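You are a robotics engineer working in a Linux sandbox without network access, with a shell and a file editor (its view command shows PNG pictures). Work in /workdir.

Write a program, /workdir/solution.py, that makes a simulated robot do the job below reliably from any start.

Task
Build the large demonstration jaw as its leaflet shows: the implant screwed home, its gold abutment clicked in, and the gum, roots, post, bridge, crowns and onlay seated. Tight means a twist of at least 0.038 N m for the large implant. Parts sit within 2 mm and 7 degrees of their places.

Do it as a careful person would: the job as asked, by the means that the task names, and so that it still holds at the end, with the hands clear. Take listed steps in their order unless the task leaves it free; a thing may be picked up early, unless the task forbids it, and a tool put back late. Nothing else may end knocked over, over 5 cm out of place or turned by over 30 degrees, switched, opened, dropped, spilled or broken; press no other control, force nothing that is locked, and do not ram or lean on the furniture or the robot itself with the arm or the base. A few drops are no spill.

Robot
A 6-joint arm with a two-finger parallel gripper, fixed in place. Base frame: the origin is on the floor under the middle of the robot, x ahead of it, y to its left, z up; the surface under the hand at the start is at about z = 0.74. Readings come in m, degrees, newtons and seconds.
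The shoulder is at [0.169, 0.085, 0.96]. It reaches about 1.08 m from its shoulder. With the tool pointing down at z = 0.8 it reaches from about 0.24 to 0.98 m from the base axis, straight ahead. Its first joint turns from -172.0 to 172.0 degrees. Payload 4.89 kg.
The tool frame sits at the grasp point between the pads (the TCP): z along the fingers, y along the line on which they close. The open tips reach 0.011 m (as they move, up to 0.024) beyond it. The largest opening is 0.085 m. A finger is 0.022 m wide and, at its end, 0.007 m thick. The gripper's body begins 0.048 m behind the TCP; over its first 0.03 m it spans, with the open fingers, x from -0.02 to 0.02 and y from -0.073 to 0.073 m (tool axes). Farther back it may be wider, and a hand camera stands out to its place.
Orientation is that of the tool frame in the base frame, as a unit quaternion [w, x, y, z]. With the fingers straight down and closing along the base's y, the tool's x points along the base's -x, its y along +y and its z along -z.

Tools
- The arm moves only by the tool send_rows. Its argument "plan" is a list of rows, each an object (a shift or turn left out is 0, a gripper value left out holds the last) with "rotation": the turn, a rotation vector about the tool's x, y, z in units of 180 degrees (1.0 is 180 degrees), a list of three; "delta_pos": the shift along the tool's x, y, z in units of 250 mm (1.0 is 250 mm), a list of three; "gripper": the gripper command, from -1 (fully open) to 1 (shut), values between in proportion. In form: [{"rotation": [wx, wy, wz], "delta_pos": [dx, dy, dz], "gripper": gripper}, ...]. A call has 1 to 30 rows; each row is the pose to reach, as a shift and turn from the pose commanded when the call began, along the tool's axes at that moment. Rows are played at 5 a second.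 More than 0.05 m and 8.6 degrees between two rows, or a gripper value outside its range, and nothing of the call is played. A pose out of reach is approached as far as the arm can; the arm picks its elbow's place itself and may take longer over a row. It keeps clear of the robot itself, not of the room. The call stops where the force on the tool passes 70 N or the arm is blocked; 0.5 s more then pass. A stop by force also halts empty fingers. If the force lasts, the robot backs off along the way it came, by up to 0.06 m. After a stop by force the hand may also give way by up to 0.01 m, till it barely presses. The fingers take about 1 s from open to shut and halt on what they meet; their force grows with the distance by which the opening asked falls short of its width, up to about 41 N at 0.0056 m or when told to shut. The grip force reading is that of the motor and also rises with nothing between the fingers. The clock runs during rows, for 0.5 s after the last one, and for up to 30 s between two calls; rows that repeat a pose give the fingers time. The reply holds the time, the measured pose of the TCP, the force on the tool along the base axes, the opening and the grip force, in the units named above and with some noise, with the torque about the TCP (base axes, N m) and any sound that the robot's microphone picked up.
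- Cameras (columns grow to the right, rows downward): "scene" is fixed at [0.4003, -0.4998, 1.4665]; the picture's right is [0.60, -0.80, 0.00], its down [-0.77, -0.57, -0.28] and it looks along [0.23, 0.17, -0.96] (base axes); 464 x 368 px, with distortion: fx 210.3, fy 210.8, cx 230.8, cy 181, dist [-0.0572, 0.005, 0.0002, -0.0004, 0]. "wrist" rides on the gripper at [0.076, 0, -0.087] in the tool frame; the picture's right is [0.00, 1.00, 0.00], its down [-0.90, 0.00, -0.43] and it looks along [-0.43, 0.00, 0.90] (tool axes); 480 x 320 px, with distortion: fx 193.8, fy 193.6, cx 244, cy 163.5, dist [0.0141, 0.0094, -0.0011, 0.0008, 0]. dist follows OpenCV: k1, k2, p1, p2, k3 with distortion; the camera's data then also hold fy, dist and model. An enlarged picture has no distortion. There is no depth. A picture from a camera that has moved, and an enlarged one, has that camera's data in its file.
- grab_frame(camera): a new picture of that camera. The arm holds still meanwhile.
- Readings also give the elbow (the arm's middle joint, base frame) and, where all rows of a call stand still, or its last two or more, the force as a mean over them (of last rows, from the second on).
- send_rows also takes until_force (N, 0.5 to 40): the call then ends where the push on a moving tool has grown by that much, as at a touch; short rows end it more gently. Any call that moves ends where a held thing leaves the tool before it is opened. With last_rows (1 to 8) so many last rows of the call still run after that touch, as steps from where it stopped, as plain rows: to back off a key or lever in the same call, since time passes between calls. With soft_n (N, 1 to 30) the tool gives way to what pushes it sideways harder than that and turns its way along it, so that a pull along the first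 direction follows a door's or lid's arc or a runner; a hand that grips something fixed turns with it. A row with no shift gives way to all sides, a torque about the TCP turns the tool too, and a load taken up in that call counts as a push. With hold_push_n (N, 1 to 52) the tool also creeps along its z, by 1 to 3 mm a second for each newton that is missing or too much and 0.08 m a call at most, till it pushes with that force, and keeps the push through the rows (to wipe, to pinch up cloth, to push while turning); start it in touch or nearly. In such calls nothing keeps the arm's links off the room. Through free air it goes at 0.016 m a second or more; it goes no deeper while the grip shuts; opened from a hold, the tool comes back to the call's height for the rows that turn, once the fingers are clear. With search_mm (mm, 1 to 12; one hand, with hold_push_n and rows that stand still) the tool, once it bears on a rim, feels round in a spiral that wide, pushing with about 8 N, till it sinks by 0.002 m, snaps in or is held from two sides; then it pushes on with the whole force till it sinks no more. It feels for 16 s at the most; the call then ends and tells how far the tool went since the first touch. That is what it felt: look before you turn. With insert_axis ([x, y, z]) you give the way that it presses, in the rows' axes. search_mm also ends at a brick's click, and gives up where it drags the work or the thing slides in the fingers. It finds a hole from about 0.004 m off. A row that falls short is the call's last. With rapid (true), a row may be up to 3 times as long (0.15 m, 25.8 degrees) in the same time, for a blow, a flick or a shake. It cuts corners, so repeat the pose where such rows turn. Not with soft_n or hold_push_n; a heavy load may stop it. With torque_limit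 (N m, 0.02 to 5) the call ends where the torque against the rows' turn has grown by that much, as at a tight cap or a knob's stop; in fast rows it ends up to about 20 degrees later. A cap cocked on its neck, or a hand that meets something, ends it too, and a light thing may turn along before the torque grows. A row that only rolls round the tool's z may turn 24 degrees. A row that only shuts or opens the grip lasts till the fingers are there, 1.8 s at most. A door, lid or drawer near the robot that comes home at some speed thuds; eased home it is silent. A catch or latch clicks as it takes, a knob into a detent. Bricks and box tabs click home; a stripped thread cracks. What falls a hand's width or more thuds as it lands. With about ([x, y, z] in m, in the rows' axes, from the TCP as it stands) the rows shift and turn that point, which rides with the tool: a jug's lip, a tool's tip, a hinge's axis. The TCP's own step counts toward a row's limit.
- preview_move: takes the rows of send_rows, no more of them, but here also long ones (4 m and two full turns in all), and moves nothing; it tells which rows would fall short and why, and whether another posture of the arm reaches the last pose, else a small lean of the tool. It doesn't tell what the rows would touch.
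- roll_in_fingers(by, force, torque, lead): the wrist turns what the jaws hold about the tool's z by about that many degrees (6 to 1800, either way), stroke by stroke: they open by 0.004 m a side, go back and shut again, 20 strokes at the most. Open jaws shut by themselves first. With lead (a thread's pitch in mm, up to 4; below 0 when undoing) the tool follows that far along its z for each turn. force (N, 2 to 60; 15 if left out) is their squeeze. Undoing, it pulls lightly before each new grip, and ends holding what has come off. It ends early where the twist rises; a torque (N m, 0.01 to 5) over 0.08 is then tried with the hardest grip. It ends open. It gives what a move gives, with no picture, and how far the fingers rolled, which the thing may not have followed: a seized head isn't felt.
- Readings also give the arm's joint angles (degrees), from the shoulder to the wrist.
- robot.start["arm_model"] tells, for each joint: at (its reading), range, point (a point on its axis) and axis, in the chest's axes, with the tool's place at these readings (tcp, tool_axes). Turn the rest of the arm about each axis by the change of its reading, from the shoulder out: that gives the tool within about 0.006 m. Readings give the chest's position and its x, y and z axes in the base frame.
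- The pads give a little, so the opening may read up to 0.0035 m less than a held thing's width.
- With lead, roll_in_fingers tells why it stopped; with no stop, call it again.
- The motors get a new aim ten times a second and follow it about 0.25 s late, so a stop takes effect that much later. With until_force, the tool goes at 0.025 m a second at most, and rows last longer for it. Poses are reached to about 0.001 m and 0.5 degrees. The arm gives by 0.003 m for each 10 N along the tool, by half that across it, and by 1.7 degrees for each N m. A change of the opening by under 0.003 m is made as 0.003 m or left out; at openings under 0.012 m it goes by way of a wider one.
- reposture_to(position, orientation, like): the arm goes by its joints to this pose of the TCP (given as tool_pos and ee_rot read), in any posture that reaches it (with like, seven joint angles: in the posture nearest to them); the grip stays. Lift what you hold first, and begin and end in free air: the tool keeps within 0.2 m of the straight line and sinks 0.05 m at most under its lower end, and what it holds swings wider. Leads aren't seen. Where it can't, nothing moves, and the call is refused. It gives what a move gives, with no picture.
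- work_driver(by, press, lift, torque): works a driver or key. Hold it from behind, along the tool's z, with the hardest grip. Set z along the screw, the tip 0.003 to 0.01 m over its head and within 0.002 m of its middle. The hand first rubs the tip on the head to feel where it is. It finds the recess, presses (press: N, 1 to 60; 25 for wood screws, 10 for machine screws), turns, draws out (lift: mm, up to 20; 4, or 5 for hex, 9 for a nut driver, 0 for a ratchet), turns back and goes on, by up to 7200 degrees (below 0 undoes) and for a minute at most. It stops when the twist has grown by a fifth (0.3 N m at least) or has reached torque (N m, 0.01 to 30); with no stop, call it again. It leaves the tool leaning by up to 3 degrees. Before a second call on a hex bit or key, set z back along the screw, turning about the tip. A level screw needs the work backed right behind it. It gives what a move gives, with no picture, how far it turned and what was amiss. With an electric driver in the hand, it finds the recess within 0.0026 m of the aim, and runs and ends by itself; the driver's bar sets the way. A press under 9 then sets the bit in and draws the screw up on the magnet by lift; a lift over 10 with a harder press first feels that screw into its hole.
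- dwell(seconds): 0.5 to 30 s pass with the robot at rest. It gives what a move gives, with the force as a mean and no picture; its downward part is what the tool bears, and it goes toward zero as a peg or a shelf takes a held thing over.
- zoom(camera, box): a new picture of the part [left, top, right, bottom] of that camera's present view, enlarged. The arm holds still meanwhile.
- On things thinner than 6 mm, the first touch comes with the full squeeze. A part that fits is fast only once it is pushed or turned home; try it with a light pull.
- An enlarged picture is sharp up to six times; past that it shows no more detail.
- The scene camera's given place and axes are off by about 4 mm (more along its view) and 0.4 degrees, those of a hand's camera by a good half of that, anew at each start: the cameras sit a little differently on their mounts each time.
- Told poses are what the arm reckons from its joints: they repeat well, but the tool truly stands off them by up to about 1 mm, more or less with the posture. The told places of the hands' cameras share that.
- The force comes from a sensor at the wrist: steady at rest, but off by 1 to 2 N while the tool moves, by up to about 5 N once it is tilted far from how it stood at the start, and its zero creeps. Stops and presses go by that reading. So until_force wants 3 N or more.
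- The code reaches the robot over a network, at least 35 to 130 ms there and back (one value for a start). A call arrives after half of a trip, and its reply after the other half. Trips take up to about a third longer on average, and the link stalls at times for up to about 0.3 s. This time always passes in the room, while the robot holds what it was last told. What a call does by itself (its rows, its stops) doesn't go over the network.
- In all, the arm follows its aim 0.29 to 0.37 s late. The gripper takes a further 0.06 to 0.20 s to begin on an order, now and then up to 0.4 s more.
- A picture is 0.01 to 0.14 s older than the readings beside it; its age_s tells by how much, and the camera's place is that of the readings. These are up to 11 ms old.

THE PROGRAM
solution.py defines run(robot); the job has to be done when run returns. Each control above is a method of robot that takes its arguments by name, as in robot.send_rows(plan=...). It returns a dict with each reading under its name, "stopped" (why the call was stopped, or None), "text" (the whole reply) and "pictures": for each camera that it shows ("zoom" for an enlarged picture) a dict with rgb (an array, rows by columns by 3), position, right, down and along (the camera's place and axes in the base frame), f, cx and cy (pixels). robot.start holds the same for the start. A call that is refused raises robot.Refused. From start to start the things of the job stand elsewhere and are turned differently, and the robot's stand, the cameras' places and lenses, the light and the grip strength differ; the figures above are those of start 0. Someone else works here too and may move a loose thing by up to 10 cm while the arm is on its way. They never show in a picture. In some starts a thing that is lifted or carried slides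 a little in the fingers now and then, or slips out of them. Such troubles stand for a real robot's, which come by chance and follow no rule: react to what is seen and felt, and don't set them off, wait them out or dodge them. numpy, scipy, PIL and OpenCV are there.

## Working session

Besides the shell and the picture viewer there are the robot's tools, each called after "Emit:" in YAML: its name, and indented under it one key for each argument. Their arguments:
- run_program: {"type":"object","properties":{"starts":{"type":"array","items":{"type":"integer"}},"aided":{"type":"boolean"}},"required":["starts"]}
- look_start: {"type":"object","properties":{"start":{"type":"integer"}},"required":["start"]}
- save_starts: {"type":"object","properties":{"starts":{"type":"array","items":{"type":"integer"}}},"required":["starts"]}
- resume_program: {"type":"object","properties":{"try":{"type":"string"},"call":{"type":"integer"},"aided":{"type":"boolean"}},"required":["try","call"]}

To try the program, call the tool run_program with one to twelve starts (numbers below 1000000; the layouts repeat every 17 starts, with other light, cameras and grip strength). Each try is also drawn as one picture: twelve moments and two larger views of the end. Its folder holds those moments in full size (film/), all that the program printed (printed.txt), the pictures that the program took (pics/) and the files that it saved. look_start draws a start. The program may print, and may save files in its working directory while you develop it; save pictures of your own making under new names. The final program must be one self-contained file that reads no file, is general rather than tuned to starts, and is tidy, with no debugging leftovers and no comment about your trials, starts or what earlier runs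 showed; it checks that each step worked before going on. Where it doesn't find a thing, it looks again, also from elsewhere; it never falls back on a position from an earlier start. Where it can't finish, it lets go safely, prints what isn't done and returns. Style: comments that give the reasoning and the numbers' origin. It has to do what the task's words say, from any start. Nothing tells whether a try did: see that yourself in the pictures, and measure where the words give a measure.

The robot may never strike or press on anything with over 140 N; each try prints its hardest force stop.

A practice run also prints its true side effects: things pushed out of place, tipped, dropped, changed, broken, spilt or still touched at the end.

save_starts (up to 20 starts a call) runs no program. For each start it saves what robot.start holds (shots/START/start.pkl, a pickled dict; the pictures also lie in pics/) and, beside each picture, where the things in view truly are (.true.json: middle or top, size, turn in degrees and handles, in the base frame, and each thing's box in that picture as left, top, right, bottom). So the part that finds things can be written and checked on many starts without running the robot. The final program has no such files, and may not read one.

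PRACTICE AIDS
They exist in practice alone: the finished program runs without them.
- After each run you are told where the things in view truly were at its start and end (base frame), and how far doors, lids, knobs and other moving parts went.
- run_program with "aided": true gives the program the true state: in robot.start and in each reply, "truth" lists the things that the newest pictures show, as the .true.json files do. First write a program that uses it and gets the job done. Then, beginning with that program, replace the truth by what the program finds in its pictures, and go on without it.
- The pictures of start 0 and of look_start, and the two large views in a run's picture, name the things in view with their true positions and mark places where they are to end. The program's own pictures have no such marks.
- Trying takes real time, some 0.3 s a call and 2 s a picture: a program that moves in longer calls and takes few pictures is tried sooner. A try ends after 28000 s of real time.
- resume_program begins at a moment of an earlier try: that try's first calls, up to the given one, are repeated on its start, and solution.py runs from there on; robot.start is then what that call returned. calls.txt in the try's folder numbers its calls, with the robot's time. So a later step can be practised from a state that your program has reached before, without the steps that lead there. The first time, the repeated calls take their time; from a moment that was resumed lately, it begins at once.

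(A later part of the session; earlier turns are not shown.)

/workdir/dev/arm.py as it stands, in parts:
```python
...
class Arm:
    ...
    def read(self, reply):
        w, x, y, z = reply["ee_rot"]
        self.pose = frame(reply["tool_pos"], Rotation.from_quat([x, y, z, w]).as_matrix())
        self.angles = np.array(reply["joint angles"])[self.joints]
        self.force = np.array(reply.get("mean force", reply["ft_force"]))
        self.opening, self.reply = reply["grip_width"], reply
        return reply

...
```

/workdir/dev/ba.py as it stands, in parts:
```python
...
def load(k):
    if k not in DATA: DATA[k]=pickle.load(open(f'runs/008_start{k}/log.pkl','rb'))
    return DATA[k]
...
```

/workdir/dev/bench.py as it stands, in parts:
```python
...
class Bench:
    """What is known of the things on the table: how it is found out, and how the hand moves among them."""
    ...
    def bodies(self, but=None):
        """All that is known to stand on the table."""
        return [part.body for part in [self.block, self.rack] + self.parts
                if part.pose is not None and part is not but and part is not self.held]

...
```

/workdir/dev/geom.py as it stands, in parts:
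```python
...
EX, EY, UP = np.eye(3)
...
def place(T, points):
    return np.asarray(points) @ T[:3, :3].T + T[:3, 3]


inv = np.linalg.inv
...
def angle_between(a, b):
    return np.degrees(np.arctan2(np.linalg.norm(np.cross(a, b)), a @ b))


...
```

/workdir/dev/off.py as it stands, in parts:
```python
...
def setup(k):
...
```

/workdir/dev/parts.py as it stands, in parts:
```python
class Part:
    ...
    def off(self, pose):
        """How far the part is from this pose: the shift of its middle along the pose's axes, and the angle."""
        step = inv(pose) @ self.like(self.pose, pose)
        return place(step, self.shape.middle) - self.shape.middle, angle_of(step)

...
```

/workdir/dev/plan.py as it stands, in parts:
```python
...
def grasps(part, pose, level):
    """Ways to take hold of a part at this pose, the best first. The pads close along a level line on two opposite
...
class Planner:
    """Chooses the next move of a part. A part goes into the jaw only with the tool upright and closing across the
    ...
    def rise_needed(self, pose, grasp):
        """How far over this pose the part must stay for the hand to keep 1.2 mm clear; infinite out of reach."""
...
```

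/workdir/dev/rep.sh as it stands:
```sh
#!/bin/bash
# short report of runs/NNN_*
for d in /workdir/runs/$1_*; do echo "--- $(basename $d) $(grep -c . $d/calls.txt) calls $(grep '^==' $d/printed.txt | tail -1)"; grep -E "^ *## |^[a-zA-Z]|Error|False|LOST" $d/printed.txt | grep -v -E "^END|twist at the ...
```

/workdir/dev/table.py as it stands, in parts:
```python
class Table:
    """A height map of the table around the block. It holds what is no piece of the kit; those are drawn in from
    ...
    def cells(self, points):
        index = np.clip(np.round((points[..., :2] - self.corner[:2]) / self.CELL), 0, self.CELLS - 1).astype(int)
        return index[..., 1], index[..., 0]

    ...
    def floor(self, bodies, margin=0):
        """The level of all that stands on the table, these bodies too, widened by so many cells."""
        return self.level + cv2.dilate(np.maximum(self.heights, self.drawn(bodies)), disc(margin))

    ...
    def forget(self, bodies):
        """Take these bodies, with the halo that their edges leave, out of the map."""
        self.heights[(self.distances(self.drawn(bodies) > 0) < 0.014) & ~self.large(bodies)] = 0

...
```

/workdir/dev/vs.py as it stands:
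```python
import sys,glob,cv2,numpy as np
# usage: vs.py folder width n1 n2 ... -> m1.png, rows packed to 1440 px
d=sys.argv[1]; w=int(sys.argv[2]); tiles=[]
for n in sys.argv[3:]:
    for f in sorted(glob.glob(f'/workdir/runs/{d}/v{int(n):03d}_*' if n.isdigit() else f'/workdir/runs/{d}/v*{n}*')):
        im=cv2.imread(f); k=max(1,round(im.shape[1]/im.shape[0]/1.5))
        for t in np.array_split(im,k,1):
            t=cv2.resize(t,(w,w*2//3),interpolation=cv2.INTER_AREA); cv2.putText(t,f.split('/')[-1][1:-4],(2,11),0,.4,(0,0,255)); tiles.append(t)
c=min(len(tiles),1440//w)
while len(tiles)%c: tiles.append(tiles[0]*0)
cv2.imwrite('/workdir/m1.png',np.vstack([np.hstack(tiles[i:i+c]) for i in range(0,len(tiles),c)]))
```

Emit:
run_program:
  starts: [0,2,4,5,6,11]
  aided: true

```text
start 0: the program ran to its end; ended at 611 s after 317 calls; force stops 0; side effects: none; picture: runs/024_start0/film.png
truly, at the start (base frame, m): demonstration jaw block middle [0.522, -0.601, 0.769], turned -91.0 degrees; gum strip middle [0.614, -0.592, 0.745], turned -87.0 degrees; hollow canine root middle [0.581, -0.458, 0.763], turned -16.0 degrees; premolar root middle [0.69, -0.775, 0.769], turned 6.0 degrees; molar root middle [0.728, -0.554, 0.769], turned 118.0 degrees; drilled molar middle [0.506, -0.79, 0.769], turned -71.0 degrees; core post middle [0.421, -0.457, 0.776], turned -91.0 degrees; molar onlay middle [0.417, -0.739, 0.779], turned -91.0 degrees; large bridge middle [0.591, -0.385, 0.753], turned 136.0 degrees; large pointed crown middle [0.344, -0.424, 0.756], turned 177.0 degrees; large implant crown middle [0.561, -0.764, 0.753], turned 100.0 degrees; large implant middle [0.348, -0.487, 0.747], turned -14.0 degrees; implant abutment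 middle [0.418, -0.645, 0.779], turned -91.0 degrees; blue mailer right front ear middle [0.393, -0.116, 0.741], turned to -0.0 degrees (shut 90.0, open 0.0); blue mailer right inner wall middle [0.48, -0.187, 0.741], turned to 0.0 degrees (shut 90.0, open 0.0); blue mailer right wall top middle [0.48, -0.155, 0.741], turned to 0.0 degrees (shut 90.0, open 0.0)
truly, at the end (base frame, m): demonstration jaw block middle [0.522, -0.601, 0.769], turned -91.0 degrees; gum strip middle [0.614, -0.592, 0.745], turned -87.0 degrees; hollow canine root middle [0.581, -0.458, 0.763], turned -16.0 degrees; premolar root middle [0.69, -0.775, 0.769], turned 6.0 degrees; molar root middle [0.728, -0.554, 0.769], turned 118.0 degrees; drilled molar middle [0.506, -0.79, 0.769], turned -71.0 degrees; core post middle [0.421, -0.456, 0.776], turned -93.0 degrees; molar onlay middle [0.406, -0.737, 0.779], turned -93.0 degrees; large bridge middle [0.591, -0.385, 0.753], turned 136.0 degrees; large pointed crown middle [0.344, -0.424, 0.756], turned 177.0 degrees; large implant crown middle [0.561, -0.764, 0.753], turned 100.0 degrees; large implant middle [0.416, -0.549, 0.769], turned 124.0 degrees; implant abutment middle [0.411, -0.644, 0.779], turned -93.0 degrees; root rack middle [0.415, -0.573, 0.758], turned -93.0 degrees; address label middle [0.622, -0.245, 0.815], turned -90.0 degrees; blue mailer right inner wall middle [0.48, -0.187, 0.741], turned to 0.0 degrees (shut 90.0, open 0.0)
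truly, parts that move: blue mailer right front ear turns from 90 (shut) to 0 (open) degrees: -0 at the start, -0 to -0 on the way, -0 at the end; blue mailer right inner wall turns from 90 (shut) to 0 (open) degrees: 0 at the start, 0 to 0 on the way, 0 at the end; blue mailer right wall top turns from 90 (shut) to 0 (open) degrees: 0 at the start, 0 to 0 on the way, 0 at the end; blue mailer right outer wall turns from 90 (shut) to 0 (open) degrees: -0 at the start, -0 to -0 on the way, -0 at the end; blue mailer right back ear turns from 90 (shut) to 0 (open) degrees: 0 at the start, 0 to 0 on the way, 0 at the end; blue mailer right lid wing turns from 90 (shut) to 0 (open) degrees: 0 at the start, 0 to 0 on the way, 0 at the end

start 2: the program ran to its end; ended at 624 s after 320 calls; force stops 0; side effects: none; picture: runs/024_start2/film.png
truly, at the start (base frame, m): demonstration jaw block middle [0.33, 0.675, 0.769], turned -49.0 degrees; gum strip middle [0.401, 0.764, 0.745], turned -42.0 degrees; hollow canine root middle [0.217, 0.771, 0.763], turned -131.0 degrees; premolar root middle [0.554, 0.69, 0.769], turned 92.0 degrees; molar root middle [0.254, 0.902, 0.769], turned -119.0 degrees; drilled molar middle [0.331, 0.896, 0.769], turned -163.0 degrees; molar onlay middle [0.36, 0.516, 0.779], turned -45.0 degrees; large bridge middle [0.089, 0.857, 0.753], turned 115.0 degrees; large pointed crown middle [0.206, 0.585, 0.756], turned -41.0 degrees; large implant crown middle [0.499, 0.781, 0.753], turned -17.0 degrees; large implant middle [0.438, 0.746, 0.753], turned 152.0 degrees
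truly, at the end (base frame, m): demonstration jaw block middle [0.336, 0.673, 0.769], turned -49.0 degrees; gum strip middle [0.336, 0.673, 0.797], turned -49.0 degrees; hollow canine root middle [0.217, 0.771, 0.763], turned -131.0 degrees; premolar root middle [0.554, 0.69, 0.769], turned 92.0 degrees; molar root middle [0.254, 0.902, 0.769], turned -119.0 degrees; drilled molar middle [0.331, 0.896, 0.769], turned -163.0 degrees; molar onlay middle [0.36, 0.516, 0.779], turned -45.0 degrees; large bridge middle [0.089, 0.857, 0.753], turned 115.0 degrees; large pointed crown middle [0.206, 0.585, 0.756], turned -41.0 degrees; large implant crown middle [0.499, 0.781, 0.753], turned -17.0 degrees
truly, parts that move: blue mailer right inner wall turns from 90 (shut) to 0 (open) degrees: 0 at the start, 0 to 0 on the way, 0 at the end; blue mailer right wall top turns from 90 (shut) to 0 (open) degrees: 0 at the start, 0 to 0 on the way, 0 at the end; blue mailer right outer wall turns from 90 (shut) to 0 (open) degrees: -0 at the start, -0 to -0 on the way, -0 at the end; blue mailer right back ear turns from 90 (shut) to 0 (open) degrees: 0 at the start, 0 to 0 on the way, 0 at the end; blue mailer right front ear turns from 90 (shut) to 0 (open) degrees: -0 at the start, -0 to -0 on the way, -0 at the end; blue mailer right lid wing turns from 90 (shut) to 0 (open) degrees: 0 at the start, 0 to 0 on the way, 0 at the end

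start 4: the program ran to its end; ended at 799 s after 459 calls; force stops 0; side effects: none; picture: runs/024_start4/film.png
truly, at the start (base frame, m): demonstration jaw block middle [0.597, -0.449, 0.769], turned -92.0 degrees; gum strip middle [0.685, -0.475, 0.745], turned -90.0 degrees; hollow canine root middle [0.415, -0.665, 0.763], turned 166.0 degrees; premolar root middle [0.516, -0.501, 0.769], turned -154.0 degrees; molar root middle [0.478, -0.25, 0.769], turned -123.0 degrees; drilled molar middle [0.705, -0.293, 0.769], turned 179.0 degrees; core post middle [0.47, -0.358, 0.776], turned -90.0 degrees; molar onlay middle [0.469, -0.639, 0.779], turned -90.0 degrees; large bridge middle [0.58, -0.273, 0.753], turned 177.0 degrees; large pointed crown middle [0.747, -0.498, 0.756], turned 60.0 degrees; large implant crown middle [0.402, -0.564, 0.753], turned -81.0 degrees; large implant middle [0.551, -0.202, 0.747], turned 115.0 degrees; address label middle [0.672, -0.145, 0.815], turned -90.0 degrees; label feeder middle [0.706, -0.145, 0.777], turned -90.0 degrees; blue mailer right inner wall middle [0.53, -0.087, 0.741], turned to 0.0 degrees (shut 90.0, open 0.0); blue mailer right wall top middle [0.53, -0.055, 0.741], turned to 0.0 degrees (shut 90.0, open 0.0)
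truly, at the end (base frame, m): demonstration jaw block middle [0.597, -0.45, 0.769], turned -92.0 degrees; gum strip middle [0.597, -0.45, 0.797], turned -92.0 degrees; hollow canine root middle [0.599, -0.38, 0.784], turned 88.0 degrees; molar onlay middle [0.595, -0.518, 0.823], turned -93.0 degrees; large bridge middle [0.597, -0.459, 0.82], turned -92.0 degrees; large pointed crown middle [0.6, -0.379, 0.822], turned -92.0 degrees; large implant crown middle [0.599, -0.404, 0.821], turned -92.0 degrees; large implant middle [0.599, -0.403, 0.786], turned 92.0 degrees; root rack middle [0.47, -0.475, 0.758], turned -90.0 degrees; label feeder middle [0.706, -0.145, 0.777], turned -90.0 degrees; demonstration jaw leaflet middle [0.907, -0.422, 0.873], turned -95.0 degrees; blue mailer right inner wall middle [0.53, -0.087, 0.741], turned to 0.0 degrees (shut 90.0, open 0.0); blue mailer right wall top middle [0.53, -0.055, 0.741], turned to 0.0 degrees (shut 90.0, open 0.0); blue mailer right outer wall middle [0.53, -0.023, 0.741], turned to -0.0 degrees (shut 90.0, open 0.0); blue mailer right front ear middle [0.443, -0.016, 0.741], turned to -0.0 degrees (shut 90.0, open 0.0)
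truly, parts that move: blue mailer right inner wall turns from 90 (shut) to 0 (open) degrees: 0 at the start, 0 to 0 on the way, 0 at the end; blue mailer right wall top turns from 90 (shut) to 0 (open) degrees: 0 at the start, 0 to 0 on the way, 0 at the end; blue mailer right front ear turns from 90 (shut) to 0 (open) degrees: -0 at the start, -0 to -0 on the way, -0 at the end; blue mailer right outer wall turns from 90 (shut) to 0 (open) degrees: -0 at the start, -0 to -0 on the way, -0 at the end; blue mailer front wall turns from 90 (shut) to 0 (open) degrees: 0 at the start, 0 to 0 on the way, 0 at the end; blue mailer right back ear turns from 90 (shut) to 0 (open) degrees: 0 at the start, 0 to 0 on the way, 0 at the end; blue mailer right lid wing turns from 90 (shut) to 0 (open) degrees: 0 at the start, 0 to 0 on the way, 0 at the end

start 5: the program ran to its end; ended at 862 s after 437 calls; force stops 0; side effects: none; picture: runs/024_start5/film.png
truly, at the start (base frame, m): demonstration jaw block middle [0.588, -0.41, 0.769], turned -95.0 degrees; gum strip middle [0.685, -0.425, 0.745], turned -90.0 degrees; hollow canine root middle [0.514, -0.438, 0.763], turned -88.0 degrees; premolar root middle [0.406, -0.212, 0.769], turned 175.0 degrees; molar root middle [0.454, -0.157, 0.769], turned 90.0 degrees; drilled molar middle [0.734, -0.506, 0.769], turned 126.0 degrees; core post middle [0.47, -0.308, 0.776], turned -90.0 degrees; molar onlay middle [0.47, -0.589, 0.779], turned -90.0 degrees; large bridge middle [0.694, -0.227, 0.753], turned -140.0 degrees; large pointed crown middle [0.624, -0.62, 0.756], turned -160.0 degrees; large implant crown middle [0.41, -0.581, 0.753], turned 171.0 degrees; large implant middle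 [0.385, -0.302, 0.747], turned -179.0 degrees; implant abutment middle [0.47, -0.496, 0.779], turned -90.0 degrees; root rack middle [0.47, -0.425, 0.758], turned -90.0 degrees
truly, at the end (base frame, m): demonstration jaw block middle [0.601, -0.365, 0.769], turned -94.0 degrees; gum strip middle [0.601, -0.365, 0.797], turned -94.0 degrees; hollow canine root middle [0.514, -0.438, 0.763], turned -88.0 degrees; premolar root middle [0.406, -0.212, 0.769], turned 175.0 degrees; molar root middle [0.454, -0.157, 0.769], turned 90.0 degrees; drilled molar middle [0.734, -0.506, 0.769], turned 126.0 degrees; molar onlay middle [0.47, -0.589, 0.779], turned -90.0 degrees; large bridge middle [0.694, -0.227, 0.753], turned -140.0 degrees; large pointed crown middle [0.624, -0.62, 0.756], turned -160.0 degrees; large implant crown middle [0.41, -0.581, 0.753], turned 171.0 degrees; large implant middle [0.604, -0.319, 0.786], turned 119.0 degrees; implant abutment middle [0.47, -0.495, 0.779], turned -90.0 degrees; root rack middle [0.47, -0.425, 0.758], turned -90.0 degrees
truly, parts that move: blue mailer right outer wall turns from 90 (shut) to 0 (open) degrees: -0 at the start, -0 to -0 on the way, -0 at the end; blue mailer right wall top turns from 90 (shut) to 0 (open) degrees: 0 at the start, 0 to 0 on the way, 0 at the end; blue mailer right front ear turns from 90 (shut) to 0 (open) degrees: -0 at the start, -0 to -0 on the way, 0 at the end; blue mailer right inner wall turns from 90 (shut) to 0 (open) degrees: 0 at the start, 0 to 0 on the way, -0 at the end; blue mailer right lid wing turns from 90 (shut) to 0 (open) degrees: 0 at the start, 0 to 0 on the way, 0 at the end; blue mailer right back ear turns from 90 (shut) to 0 (open) degrees: 0 at the start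, 0 to 0 on the way, 0 at the end; blue mailer back wall turns from 90 (shut) to 0 (open) degrees: -0 at the start, -0 to -0 on the way, -0 at the end; blue mailer front wall turns from 90 (shut) to 0 (open) degrees: 0 at the start, 0 to 0 on the way, 0 at the end

start 6: the program ran to its end; ended at 858 s after 509 calls; force stops 0; side effects: none; picture: runs/024_start6/film.png
truly, at the start (base frame, m): demonstration jaw block middle [0.63, -0.479, 0.769], turned -96.0 degrees; gum strip middle [0.735, -0.475, 0.745], turned -90.0 degrees; hollow canine root middle [0.574, -0.296, 0.763], turned 84.0 degrees; premolar root middle [0.752, -0.586, 0.769], turned -3.0 degrees; molar root middle [0.74, -0.337, 0.769], turned 19.0 degrees; drilled molar middle [0.635, -0.232, 0.769], turned 155.0 degrees; core post middle [0.51, -0.35, 0.776], turned -90.0 degrees; molar onlay middle [0.512, -0.632, 0.779], turned -90.0 degrees; large bridge middle [0.499, -0.18, 0.753], turned -89.0 degrees; large pointed crown middle [0.831, -0.502, 0.756], turned -120.0 degrees; large implant crown middle [0.796, -0.611, 0.753], turned 90.0 degrees; large implant middle [0.428, -0.339, 0.746], turned -148.0 degrees; implant abutment middle [0.511, -0.538, 0.779], turned -90.0 degrees; root rack middle [0.511, -0.467, 0.758], turned -90.0 degrees; address label middle [0.722, -0.145, 0.815], turned -90.0 degrees; blue mailer right inner wall middle [0.58, -0.087, 0.741], turned to 0.0 degrees (shut 90.0, open 0.0)
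truly, at the end (base frame, m): demonstration jaw block middle [0.63, -0.479, 0.769], turned -96.0 degrees; gum strip middle [0.629, -0.48, 0.797], turned -96.0 degrees; hollow canine root middle [0.637, -0.409, 0.784], turned -96.0 degrees; drilled molar middle [0.622, -0.547, 0.79], turned -96.0 degrees; molar onlay middle [0.622, -0.547, 0.823], turned -97.0 degrees; large bridge middle [0.628, -0.489, 0.82], turned -96.0 degrees; large pointed crown middle [0.637, -0.409, 0.822], turned -96.0 degrees; large implant crown middle [0.635, -0.434, 0.821], turned -96.0 degrees; large implant middle [0.635, -0.433, 0.786], turned 105.0 degrees; root rack middle [0.511, -0.467, 0.758], turned -90.0 degrees; address label middle [0.722, -0.145, 0.815], turned -90.0 degrees; label feeder middle [0.756, -0.145, 0.777], turned -90.0 degrees; demonstration jaw leaflet middle [0.975, -0.468, 0.873], turned -94.0 degrees; blue mailer right inner wall middle [0.58, -0.087, 0.741], turned to 0.0 degrees (shut 90.0, open 0.0); blue mailer right wall top middle [0.58, -0.055, 0.741], turned to 0.0 degrees (shut 90.0, open 0.0); blue mailer right outer wall middle [0.58, -0.023, 0.741], turned to -0.0 degrees (shut 90.0, open 0.0)
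truly, parts that move: blue mailer right inner wall turns from 90 (shut) to 0 (open) degrees: 0 at the start, 0 to 0 on the way, 0 at the end; blue mailer right outer wall turns from 90 (shut) to 0 (open) degrees: -0 at the start, -0 to -0 on the way, -0 at the end; blue mailer right wall top turns from 90 (shut) to 0 (open) degrees: 0 at the start, 0 to 0 on the way, 0 at the end; blue mailer right front ear turns from 90 (shut) to 0 (open) degrees: -0 at the start, -0 to -0 on the way, -0 at the end; blue mailer right back ear turns from 90 (shut) to 0 (open) degrees: 0 at the start, 0 to 0 on the way, 0 at the end

start 11: the program ran to its end; ended at 706 s after 368 calls; force stops 0; side effects: none; picture: runs/024_start11/film.png
truly, at the start (base frame, m): demonstration jaw block middle [0.597, -0.416, 0.769], turned -91.0 degrees; gum strip middle [0.697, -0.395, 0.745], turned -87.0 degrees; hollow canine root middle [0.734, -0.421, 0.751], turned 167.0 degrees; premolar root middle [0.413, -0.481, 0.769], turned -177.0 degrees; molar root middle [0.598, -0.192, 0.769], turned 91.0 degrees; drilled molar middle [0.594, -0.244, 0.769], turned 57.0 degrees; core post middle [0.51, -0.232, 0.776], turned -90.0 degrees; molar onlay middle [0.512, -0.514, 0.779], turned -90.0 degrees; large bridge middle [0.668, -0.209, 0.753], turned -84.0 degrees; large pointed crown middle [0.764, -0.437, 0.756], turned 134.0 degrees; large implant crown middle [0.425, -0.307, 0.753], turned 30.0 degrees; large implant middle [0.445, -0.538, 0.747], turned -161.0 degrees; address label middle [0.672, -0.045, 0.815], turned -90.0 degrees; label feeder middle [0.706, -0.045, 0.777], turned -90.0 degrees; blue mailer right inner wall middle [0.53, 0.013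, 0.741], turned to 0.0 degrees (shut 90.0, open 0.0); blue mailer right wall top middle [0.53, 0.045, 0.741], turned to 0.0 degrees (shut 90.0, open 0.0)
truly, at the end (base frame, m): demonstration jaw block middle [0.596, -0.415, 0.769], turned -91.0 degrees; gum strip middle [0.697, -0.395, 0.745], turned -87.0 degrees; hollow canine root middle [0.734, -0.421, 0.751], turned 167.0 degrees; premolar root middle [0.413, -0.481, 0.769], turned -177.0 degrees; molar root middle [0.598, -0.192, 0.769], turned 91.0 degrees; drilled molar middle [0.594, -0.244, 0.769], turned 57.0 degrees; core post middle [0.51, -0.232, 0.776], turned -90.0 degrees; molar onlay middle [0.512, -0.514, 0.779], turned -90.0 degrees; large bridge middle [0.668, -0.209, 0.753], turned -84.0 degrees; large pointed crown middle [0.764, -0.437, 0.756], turned 134.0 degrees; large implant crown middle [0.425, -0.307, 0.753], turned 30.0 degrees; implant abutment middle [0.511, -0.42, 0.779], turned -90.0 degrees; demonstration jaw leaflet middle [0.914, -0.352, 0.873], turned -95.0 degrees; root rack middle [0.511, -0.35, 0.758], turned -90.0 degrees; address label middle [0.672, -0.045, 0.815], turned -90.0 degrees; label feeder middle [0.706, -0.045, 0.777], turned -90.0 degrees
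truly, parts that move: blue mailer right inner wall turns from 90 (shut) to 0 (open) degrees: 0 at the start, 0 to 0 on the way, 0 at the end; blue mailer right wall top turns from 90 (shut) to 0 (open) degrees: 0 at the start, 0 to 0 on the way, 0 at the end; blue mailer right outer wall turns from 90 (shut) to 0 (open) degrees: -0 at the start, -0 to -0 on the way, -0 at the end; blue mailer right back ear turns from 90 (shut) to 0 (open) degrees: 0 at the start, 0 to 0 on the way, 0 at the end; blue mailer right lid wing turns from 90 (shut) to 0 (open) degrees: 0 at the start, 0 to 0 on the way, 0 at the end; blue mailer right front ear turns from 90 (shut) to 0 (open) degrees: -0 at the start, -0 to -0 on the way, -0 at the end
```

```bash
cd /workdir; for k in 0 2; do echo "--- $k"; grep -v -E "^ *$" runs/024_start$k/printed.txt | cut -c1-170 | head -38; done
```

```text
--- 0
  glance block ['88'] [-0.3 -0.1  0. ] 0.02
survey 49 mount [-0.7 -0.9  0.7] []
 inspect implant ['76/77'] [-108.4 -176.9    6.8] err [ 0.3 -0.8  0.3] yaw 149 tilt 84/85 call 56
  glance implant ['88'] [0.2 0.1 0. ] 0.19
  hold 14.8 of 14.8 lean 0 call 62
  in hand ['95/94/95'] [-0.2  0.   0. ] [ 0.  -0.2  0.3] err [-0.1 -0.5  0.8] yaw 153 tilt 86/86
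  lower True [-0.3 -0.1  0.2] short 0.0 [-0.6  0.3  3.6] call 68
 inspect implant ['77/76'] [-177.7  -14.8    6.9] err [0.2 0.2 0.4] yaw 149 tilt 84/85 call 76
  glance implant ['67'] [ 0.2 -0.3 -0. ] 0.02
  hold 14.8 of 14.8 lean 35 call 82
  glance rack ['66'] [-0.1 -0.1 -0. ] 0.09
  in hand ['78/77/78'] [ 0.2 -0.2  0.1] [ 0.2 -0.1 -0.2] err [ 0.  -0.2  0.2] yaw 177 tilt 1/0
   ## 90 send_rows None [] ['the tool went since the first touch: [-0.0049, 0.0019, 0.0]']
  lower True [-3.5 -1.6  6.9] short 8.0 [ 0.1 -1.8  0.4] call 92
 inspect implant ['32/38'] LOST
implant: the implant is not where it was thought to be
survey 137 mount [-0.7 -0.9  0.7] []
 inspect implant ['50/50'] [ -48.5 -107.1   57.4] err [ 0.5 -0.6 28.9] yaw 54 tilt 0/179 call 143
implant: there is no way to take hold of the implant
survey 180 mount [-0.7 -0.9  0.7] []
 inspect implant ['49/51'] [ -48.5 -107.1   57.5] err [ 0.5 -0.6 29. ] yaw 55 tilt 0/179 call 186
implant: there is no way to take hold of the implant
survey 223 mount [-0.7 -0.9  0.7] []
 inspect implant ['50/49'] [ -48.5 -107.1   57.9] err [ 0.5 -0.6 29.4] yaw 54 tilt 0/179 call 229
implant: there is no way to take hold of the implant
survey 266 mount [-0.7 -0.9  0.7] []
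 inspect implant ['53/52'] [ -48.5 -107.3   57.7] err [ 0.3 -0.4 29.2] yaw 54 tilt 0/180 call 272
implant: there is no way to take hold of the implant
survey 309 mount [-0.7 -0.9  0.7] []
 inspect implant ['50/51'] [ -48.5 -107.3   57.5] err [ 0.4 -0.5 29. ] yaw 57 tilt 0/179 call 315
implant: there is no way to take hold of the implant
== implant False call 316 t 610 real 908
Stopped: the implant could not be seated. Not done: implant, gum, canine root, premolar root, molar root, drilled molar, post, abutment, bridge, pointed crown, implant cr
END implant [  -4.2 -106.9  -17. ] -145.0 0
END gum [-10.6  91.8 -52.2] 4.0 0
END canine root [-74.   56.5 -21.5] 75.0 0
END premolar root [193.1 171.  -22.1] 97.0 0
END molar root [-86.1 205.1 -22.2] -151.0 0
--- 2
  glance block ['80'] [ 0.2 -0.3  0. ] 0.06
survey 49 mount [-1.6 -1.4 -2. ] []
 inspect implant ['55/70'] [ 17.3 128.   12.6] err [-0.3 -0.2 -0.5] yaw -105 tilt 63/63 call 55
  glance implant ['73'] [0.1 0.1 0. ] 0.01
  hold 14.8 of 14.8 lean 12 call 61
  glance rack ['50'] [-0.   0.3 -0. ] 0.18
  in hand ['76/76/77'] [ 0.1  0.1 -0. ] [ 0.   0.2 -0. ] err [ 0.4 -0.4 -0.6] yaw -116 tilt 1/0
  lower True [ 0.3 -0.2  5.4] short 5.2 [-1.1  0.5  2.4] call 68
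 inspect implant ['87/87'] [-48.9 -93.3  29.4] err [-0.2  0.2  0.3] yaw -115 tilt 0/0 call 76
  glance implant ['87'] [-0.1 -0.   0. ] 0.03
  hold 14.8 of 14.8 lean 0 call 81
  glance block ['77'] [-0.2  0.1  0. ] 0.03
  in hand ['91/91/91'] [-0.2  0.3  0. ] [-0.2  0.3 -0. ] err [ 0.4 -0.1 -0. ] yaw -114 tilt 0/0
  lower True [-0.3 -0.2  5.8] short 0.0 [0.4 0.  0.7] call 88
   ## 90 roll_in_fingers the twist at the wrist rose to the torque asked for [] []
   ## 93 send_rows stopped in row 9: the torque grew by the amount asked; the commanded pose is now the measured one [] []
 inspect implant ['84/83'] seat [-0.5 -0.3  0.4] 0.2 err [ 0.1 -0.1 -0.2] yaw -116 tilt 0/0 call 102
== implant True call 102 t 258 real 327
 inspect gum ['71/71', '39/38'] [-20.2 112.8   4.8] err [ 0.3 -0.  -0.3] yaw 0 tilt 0/1 call 108
  glance gum ['70'] [ 0.1 -0.2  0. ] 0.02
  hold 46.0 of 45.2 lean 0 call 113
  glance block ['81'] [-0.3 -0.  -0. ] 0.07
  in hand ['71/71/72'] [ 0.3 -0.   0.1] [-0.   0.3  0.2] err [ 0.2 -0.4  0.5] yaw 0 tilt 0/0
   ## 122 send_rows None [] ['the tool went since the first touch: [0.0061, -0.0012, -0.0027]']
  lower True [ 4.6  3.8 -2.6] short 0.0 [0.3 0.9 0.9] call 125
 inspect gum ['25/25', '23/23'] LOST
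gum: the gum is not where it was thought to be
survey 170 mount [-1.6 -1.4 -2. ] [('gum', 'MISSING')]
gum: it was not found
survey 207 mount [-1.6 -1.4 -2. ] [('gum', 'MISSING')]
gum: it was not found
survey 244 mount [-1.6 -1.4 -2. ] [('gum', 'MISSING')]
gum: it was not found
survey 281 mount [-1.6 -1.4 -2. ] [('gum', 'MISSING')]
gum: it was not found
survey 318 mount [-1.6 -1.4 -2. ] [('gum', 'MISSING')]
gum: it was not found
== gum False call 319 t 622 real 874
```

```bash
cd /workdir; for k in 5 11; do echo "--- $k"; grep -v -E "^ *$" runs/024_start$k/printed.txt | cut -c1-170 | grep -v -E "glance|hold " | head -27; done; dev/rep.sh 024 | grep -A12 -E "start[46] "; grep -h "lower" runs/024_start[46]/printed.txt | awk '{print $0}' | cut -c1-70 | tr '\n' ';' | sed 's/  */ /g; s/lower True//g; s/call [0-9]*//g'
```

```text
--- 5
survey 49 mount [1.9 0.3 0.8] []
 inspect implant ['75/74'] [ -90.6 -212.1    6.6] err [-0.5 -0.2 -0.3] yaw 150 tilt 84/84 call 56
  in hand ['90/90/90'] [-0.3  0.2 -0.1] [-0.  -0.1 -0.4] err [-0.7  0.9 -0.1] yaw 151 tilt 85/85
  lower True [0.1 0.3 0.3] short 0.0 [0.3 0.4 0.7] call 69
   ## MOVED demonstration jaw block [18. 43.  0.] tilt 0 call 72
 inspect implant ['74/73'] [174.1 -15.6   6.9] err [-0.6  0.7  0. ] yaw 148 tilt 84/84 call 77
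  in hand ['77/78/77'] [-0.2 -0.   0.4] [ 0.1  0.3 -0.1] err [-0.4 -0.2 -0. ] yaw 177 tilt 0/1
  lower True [0.4 0.3 7.8] short 7.9 [-1.6 -1.2 -0.6] call 90
 inspect implant ['87/88'] [   1.4 -118.4   29.5] err [0.3 0.3 0.6] yaw 177 tilt 0/0 call 98
implant: the block has moved
  in hand ['93/94/95'] [-0.5  0.   0.1] [ 0.3 -0.3 -0. ] err [ 0.1 -0.3  0.4] yaw 177 tilt 0/0
  lower True [ 0.3  0.2 -0.1] short 0.0 [0.  0.  2.7] call 114
survey 153 mount [1.9 0.3 0.8] []
 inspect implant ['81/82'] [  43.4 -132.3   29.4] err [ 0.6 -0.4  0.5] yaw 147 tilt 0/1 call 159
  in hand ['90/91/91'] [-0.   0.   0.1] [ 0.4 -0.4 -0. ] err [-0.   0.  -0.2] yaw 147 tilt 0/0
  lower True [ 0.1 -0.1  6.1] short 0.0 [-0.7 -0.4  0. ] call 171
   ## 173 roll_in_fingers the twist at the wrist rose to the torque asked for [] []
   ## 176 send_rows stopped in row 10: the torque grew by the amount asked; the commanded pose is now the measured one [] []
 inspect implant ['86/85'] seat [-0.  -0.1  0.4] 0.3 err [-0.1  0.2  0. ] yaw 147 tilt 0/0 call 185
== implant True call 185 t 418 real 468
 inspect gum ['73/73', '39/39'] [51.4 82.9  4.9] err [-0.3  0.3  0. ] yaw 0 tilt 0/1 call 191
solution.py:572: RuntimeWarning: invalid value encountered in sqrt
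  return np.sqrt(0.05715 ** 2 - (opening / 2 - 0.00587) ** 2) - 0.03285
  in hand ['57/57/60'] [-0.   0.  -0.1] [-0.  0. -0.] err [ 0.2 -0.2  0.3] yaw 0 tilt 1/0
   ## 204 send_rows None [] ['the tool went since the first touch: [-0.0051, 0.0025, -0.0015]']
  lower True [-3.4 -5.4  1.9] short 0.0 [-0.1 -0.9  0.3] call 205
 inspect gum ['36/37', '25/27'] [-471.4  -63.6    6.8] err [ 2.7 -1.9 -1.1] yaw 0 tilt 0/0 call 213
--- 11
survey 50 mount [-0.3  0.9  6.3] []
 inspect implant ['63/64'] [ 125.6 -149.2    6.6] err [-0.8  0.4 -1. ] yaw 99 tilt 84/84 call 57
  in hand ['62/62/62'] [ 0.4 -0.  -0. ] [ 0.2  0.3 -0.2] err [-0.2  0.1 -1. ] yaw 147 tilt 1/1
  lower True [0.6 0.2 8.4] short 8.0 [-0.3 -1.4  1.5] call 70
 inspect implant ['69/70'] [-87.2 -86.9  29.4] err [ 0.2  0.8 -0.2] yaw 147 tilt 0/0 call 78
  in hand ['81/80/81'] [-0.   0.2  0. ] [0.3 0.  0. ] err [ 0.8 -0.5 -1. ] yaw 148 tilt 0/0
  lower True [ 0.3 -0.   5.9] short 0.0 [0.9 0.7 1.1] call 90
   ## 92 roll_in_fingers the twist at the wrist rose to the torque asked for [] []
   ## 95 send_rows stopped in row 4: the torque grew by the amount asked; the commanded pose is now the measured one [] []
 inspect implant ['66/67'] seat [-0.4  0.   0.3] 0.5 err [-0.3 -0.1 -0.8] yaw 148 tilt 0/0 call 104
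== implant True call 104 t 270 real 324
 inspect gum ['66/66', '34/35'] [-22.9  99.3   5.1] err [-0.6  0.3 -0.5] yaw 0 tilt 0/0 call 110
 inspect canine root ['73/76'] [  2.7 137.5  10.7] err [ 0.  -0.2 -0.9] yaw 32 tilt 99/99 call 116
survey 154 mount [-0.3  0.9  6.3] []
 inspect gum ['66/66', '33/34'] [-22.6  99.9   4.6] err [-0.7  0.2 -1. ] yaw -0 tilt 0/0 call 160
 inspect canine root ['69/73'] [  3.2 138.1  10.3] err [ 0.1 -0.4 -1.3] yaw 31 tilt 99/99 call 166
survey 204 mount [-0.3  0.9  6.3] []
 inspect gum ['67/67', '35/35'] [-22.8  99.8   4.8] err [-0.7  0.3 -0.8] yaw -0 tilt 0/1 call 210
 inspect canine root ['70/73'] [  3.  138.1  10.7] err [ 0.1 -0.4 -0.9] yaw 32 tilt 99/99 call 216
survey 254 mount [-0.3  0.9  6.3] []
 inspect gum ['67/67', '35/35'] [-22.9  99.7   4.7] err [-0.7  0.4 -0.9] yaw -0 tilt 0/0 call 260
 inspect canine root ['72/76'] [  2.9 138.   10.8] err [ 0.1 -0.2 -0.8] yaw 34 tilt 99/99 call 266
survey 304 mount [-0.3  0.9  6.3] []
 inspect gum ['67/67', '33/34'] [-22.5  99.8   4.8] err [-0.7  0.2 -0.8] yaw -0 tilt 0/0 call 310
 inspect canine root ['66/69'] [  3.1 138.   10.5] err [-0.1 -0.3 -1.1] yaw 32 tilt 99/98 call 316
survey 354 mount [-0.3  0.9  6.3] []
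 inspect gum ['67/67', '34/35'] [-22.8  99.8   5. ] err [-0.7  0.1 -0.6] yaw 0 tilt 0/0 call 360
--- 024_start4 459 calls == implant crown True call 458 t 797 real 756
The jaw is built.
--- 024_start5 437 calls == gum False call 436 t 861 real 997
   ## MOVED demonstration jaw block [18. 43.  0.] tilt 0 call 72
implant: the block has moved
solution.py:572: RuntimeWarning: invalid value encountered in sqrt
   ## 204 send_rows None [] ['the tool went since the first touch: [-0.0051, 0.0025, -0.0015]']
   ## 227 send_rows None [] ['the tool went since the first touch: [-0.0057, 0.0027, -0.0006]']
 inspect gum ['31/30', '26/25'] LOST
gum: the gum is not where it was thought to be
survey 275 mount [1.9 0.3 0.8] [('gum', 'MISSING')]
gum: it was not found
survey 312 mount [1.9 0.3 0.8] [('gum', 'err [-134.  -161.8  -52.2] yaw -176 tilt 0/0')]
--
--- 024_start6 509 calls == implant crown True call 508 t 856 real 801
The jaw is built.
  [-0.2 0.7 -0.5] short 0.0 [-0.3 0.2 0.4] ;  [0.1 0.1 7.2] short 7.9 [ 0.7 -0.3 1.4] ;  [-0.3 0.5 6.6] short 0.0 [-0.3 0.2 1.2] ;  [0.1 0.1 0.3] short 0.0 [-0.1 0.4 1. ] ;  [0.4 0.9 4.3] short 4.1 [-0.5 -0.1 0. ] ;  [-0.3 -0.2 5.7] short 5.2 [-0.4 0.3 0. ] ;  [0.4 0.1 5.7] short 5.6 [-0.4 0.1 0.6] ;  [0.4 0.4 0. ] short 0.0 [-0.2 0.3 1. ] ;  [-0. -0.1 0.2] short 0.0 [-0.8 0.8 1.5] ;  [ 0.1 -0.1 0.7] short 0.0 [-0.3 1.1 1.8] ;  [ 0.1 0.4 -0.1] short 0.0 [-0.9 1. 1.2] ;  [0.3 0.4 0.4] short 0.0 [-0.6 0.1 1.2] ;  [ 0.1 0.2 -0.1] short 0.0 [0.1 0.2 1.5] ;  [0.1 0.2 0.5] short 0.0 [-0.6 0.1 1.2] ;  [0.8 0.2 0.6] short 0.0 [-0.4 0. 1.2] ;  [0.2 0. 0.7] short 0.0 [0.3 0.4 0.5] ;  [ 0.2 -0.4 7.9] short 7.9 [ 0.7 -1.6 0.4] ;  [-0.1 -0.1 6.3] short 0.0 [0. 0.1 0.9] ;  [-0.7 -0.1 -0.3] short 0.0 [0.3 0.2 0.6] ;  [0.2 0. 0. ] short 0.0 [ 0.5 -0.4 0.2] ;  [0.4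 0.4 6. ] short 5.9 [0.2 0.1 0.6] ;  [0.8 0.3 5. ] short 4.7 [0. 0.2 0. ] ;  [0. 0.5 4.1] short 4.6 [0. 0. 0.1] ;  [ 0.6 -0.2 0.5] short 0.0 [-0.6 0.3 3.8] ;  [ 0.1 -0.1 0.4] short 0.0 [0.2 0.2 1. ] ;  [-0.4 -0.3 0.8] short 0.0 [ 0.7 -0.3 0.9] ;  [-0. -0.2 -0.2] short 0.0 [0. 0.1 2.7] ;  [0.1 0.7 0.1] short 0.0 [0.7 0.1 0.1] ;  [ 0.4 0.4 -0. ] short 0.0 [-0.4 0.4 0.5] ;  [-0. 0.4 -0. ] short 0.0 [-0.2 0.8 0.6] ;  [-0.1 0.3 0.6] short 0.0 [0.8 0.3 0.7] ;  [ 0.4 0. -0. ] short 0.0 [0. 0.5 1.2] ;
```

```bash
cd /workdir; export OMP_NUM_THREADS=1 OPENBLAS_NUM_THREADS=1; grep -A4 "inspect gum" runs/024_start5/printed.txt | head -6 | cut -c1-120; grep -m2 "^gum" runs/024_start11/printed.txt; cat > /tmp/t.py <<'EOF'
exec(open('/workdir/dev/off.py').read())
class R: start=pickle.load(open(f'/workdir/shots/11/start.pkl','rb'))
b=Bench(R); V,T,B,bodies=setup(11); b.table=Table(V,B)
L=pickle.load(open('/workdir/runs/024_start11/log.pkl','rb'))
e=[e for e in L if e[2]=='canine root'][0]
for p in b.parts+[b.block,b.rack]: p.pose,p.seated=e[5][p.name]
b.table.forget(b.bodies()); p=b.parts[2]
print(place(inv(b.gum.pose),place(p.pose,[[0,0,0],[0,0,.046]]))*1000, p.pose[2,:3])
for m in (2,1,0):
    P=Planner(b,p,m)
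    print(m,[(round(angle_between((p.pose@g.tool)[:3,2],-UP)),round(g.width*1e3),round(g.opening*1e3),round(P.rise_needed(p.pose,g)*1e3,1)) for g in grasps(p,p.pose,b.table.level)][:44:1] if m==0 else '',len(P.spots))
f=b.table.floor(b.bodies()); c=b.table.cells(p.middle); im=f[c[0]-60:c[0]+60,c[1]-60:c[1]+60]-b.table.level
cv2.imwrite('/workdir/m1.png',cv2.resize(cv2.applyColorMap(np.uint8(np.clip(im/.06*255,0,255)),cv2.COLORMAP_JET),(480,480),interpolation=0))
EOF
python3 /tmp/t.py; python3 dev/vs.py 024_start11 480 $(ls runs/024_start11 | grep -m1 inspect_canine | cut -c2-4 | sed 's/^0*//'); cp m1.png m2.png; python3 /tmp/t.py >/dev/null; python3 -c "
import cv2,numpy as np
a=cv2.imread('m2.png'); b=cv2.resize(cv2.imread('m1.png'),(320,320)); cv2.imwrite('m1.png',np.hstack([a[:,:960],b]))"
```

```text
 inspect gum ['73/73', '39/39'] [51.4 82.9  4.9] err [-0.3  0.3  0. ] yaw 0 tilt 0/1 call 191
solution.py:572: RuntimeWarning: invalid value encountered in sqrt
  return np.sqrt(0.05715 ** 2 - (opening / 2 - 0.00587) ** 2) - 0.03285
  glance gum ['63'] [-0.  -0.2 -0. ] 0.01
  hold 46.0 of 45.2 lean 24 call 197
--
gum: there is no way to take hold of the canine root
gum: there is no way to take hold of the canine root
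[[38.31 15.62 13.94]
 [18.58 56.61  7.13]] [-0.99  0.03 -0.15]
2  4
1  4
0 [(0, 20, 33, inf), (0, 20, 27, inf), (0, 20, 33, inf), (0, 20, 27, inf), (12, 20, 33, inf), (12, 20, 27, inf), (12, 20, 33, inf), (12, 20, 27, inf), (12, 20, 33, inf), (12, 20, 27, inf), (12, 20, 33, inf), (12, 20, 27, inf), (24, 20, 33, inf), (24, 20, 27, inf), (24, 20, 33, inf), (24, 20, 27, inf), (24, 20, 33, inf), (24, 20, 27, inf), (24, 20, 33, inf), (24, 20, 27, inf), (35, 20, 33, inf), (35, 20, 27, inf), (35, 20, 33, inf), (35, 20, 27, inf), (35, 20, 33, inf), (35, 20, 27, inf), (35, 20, 33, inf), (35, 20, 27, inf), (45, 20, 33, inf), (45, 20, 27, inf), (45, 20, 33, inf), (45, 20, 27, inf), (45, 20, 33, inf), (45, 20, 27, inf), (45, 20, 33, inf), (45, 20, 27, inf), (55, 20, 33, inf), (55, 20, 27, inf), (55, 20, 33, inf), (55, 20, 27, inf), (55, 20, 33, inf), (55, 20, 27, inf), (55, 20, 33, inf), (55, 20, 27, inf)] 4
```

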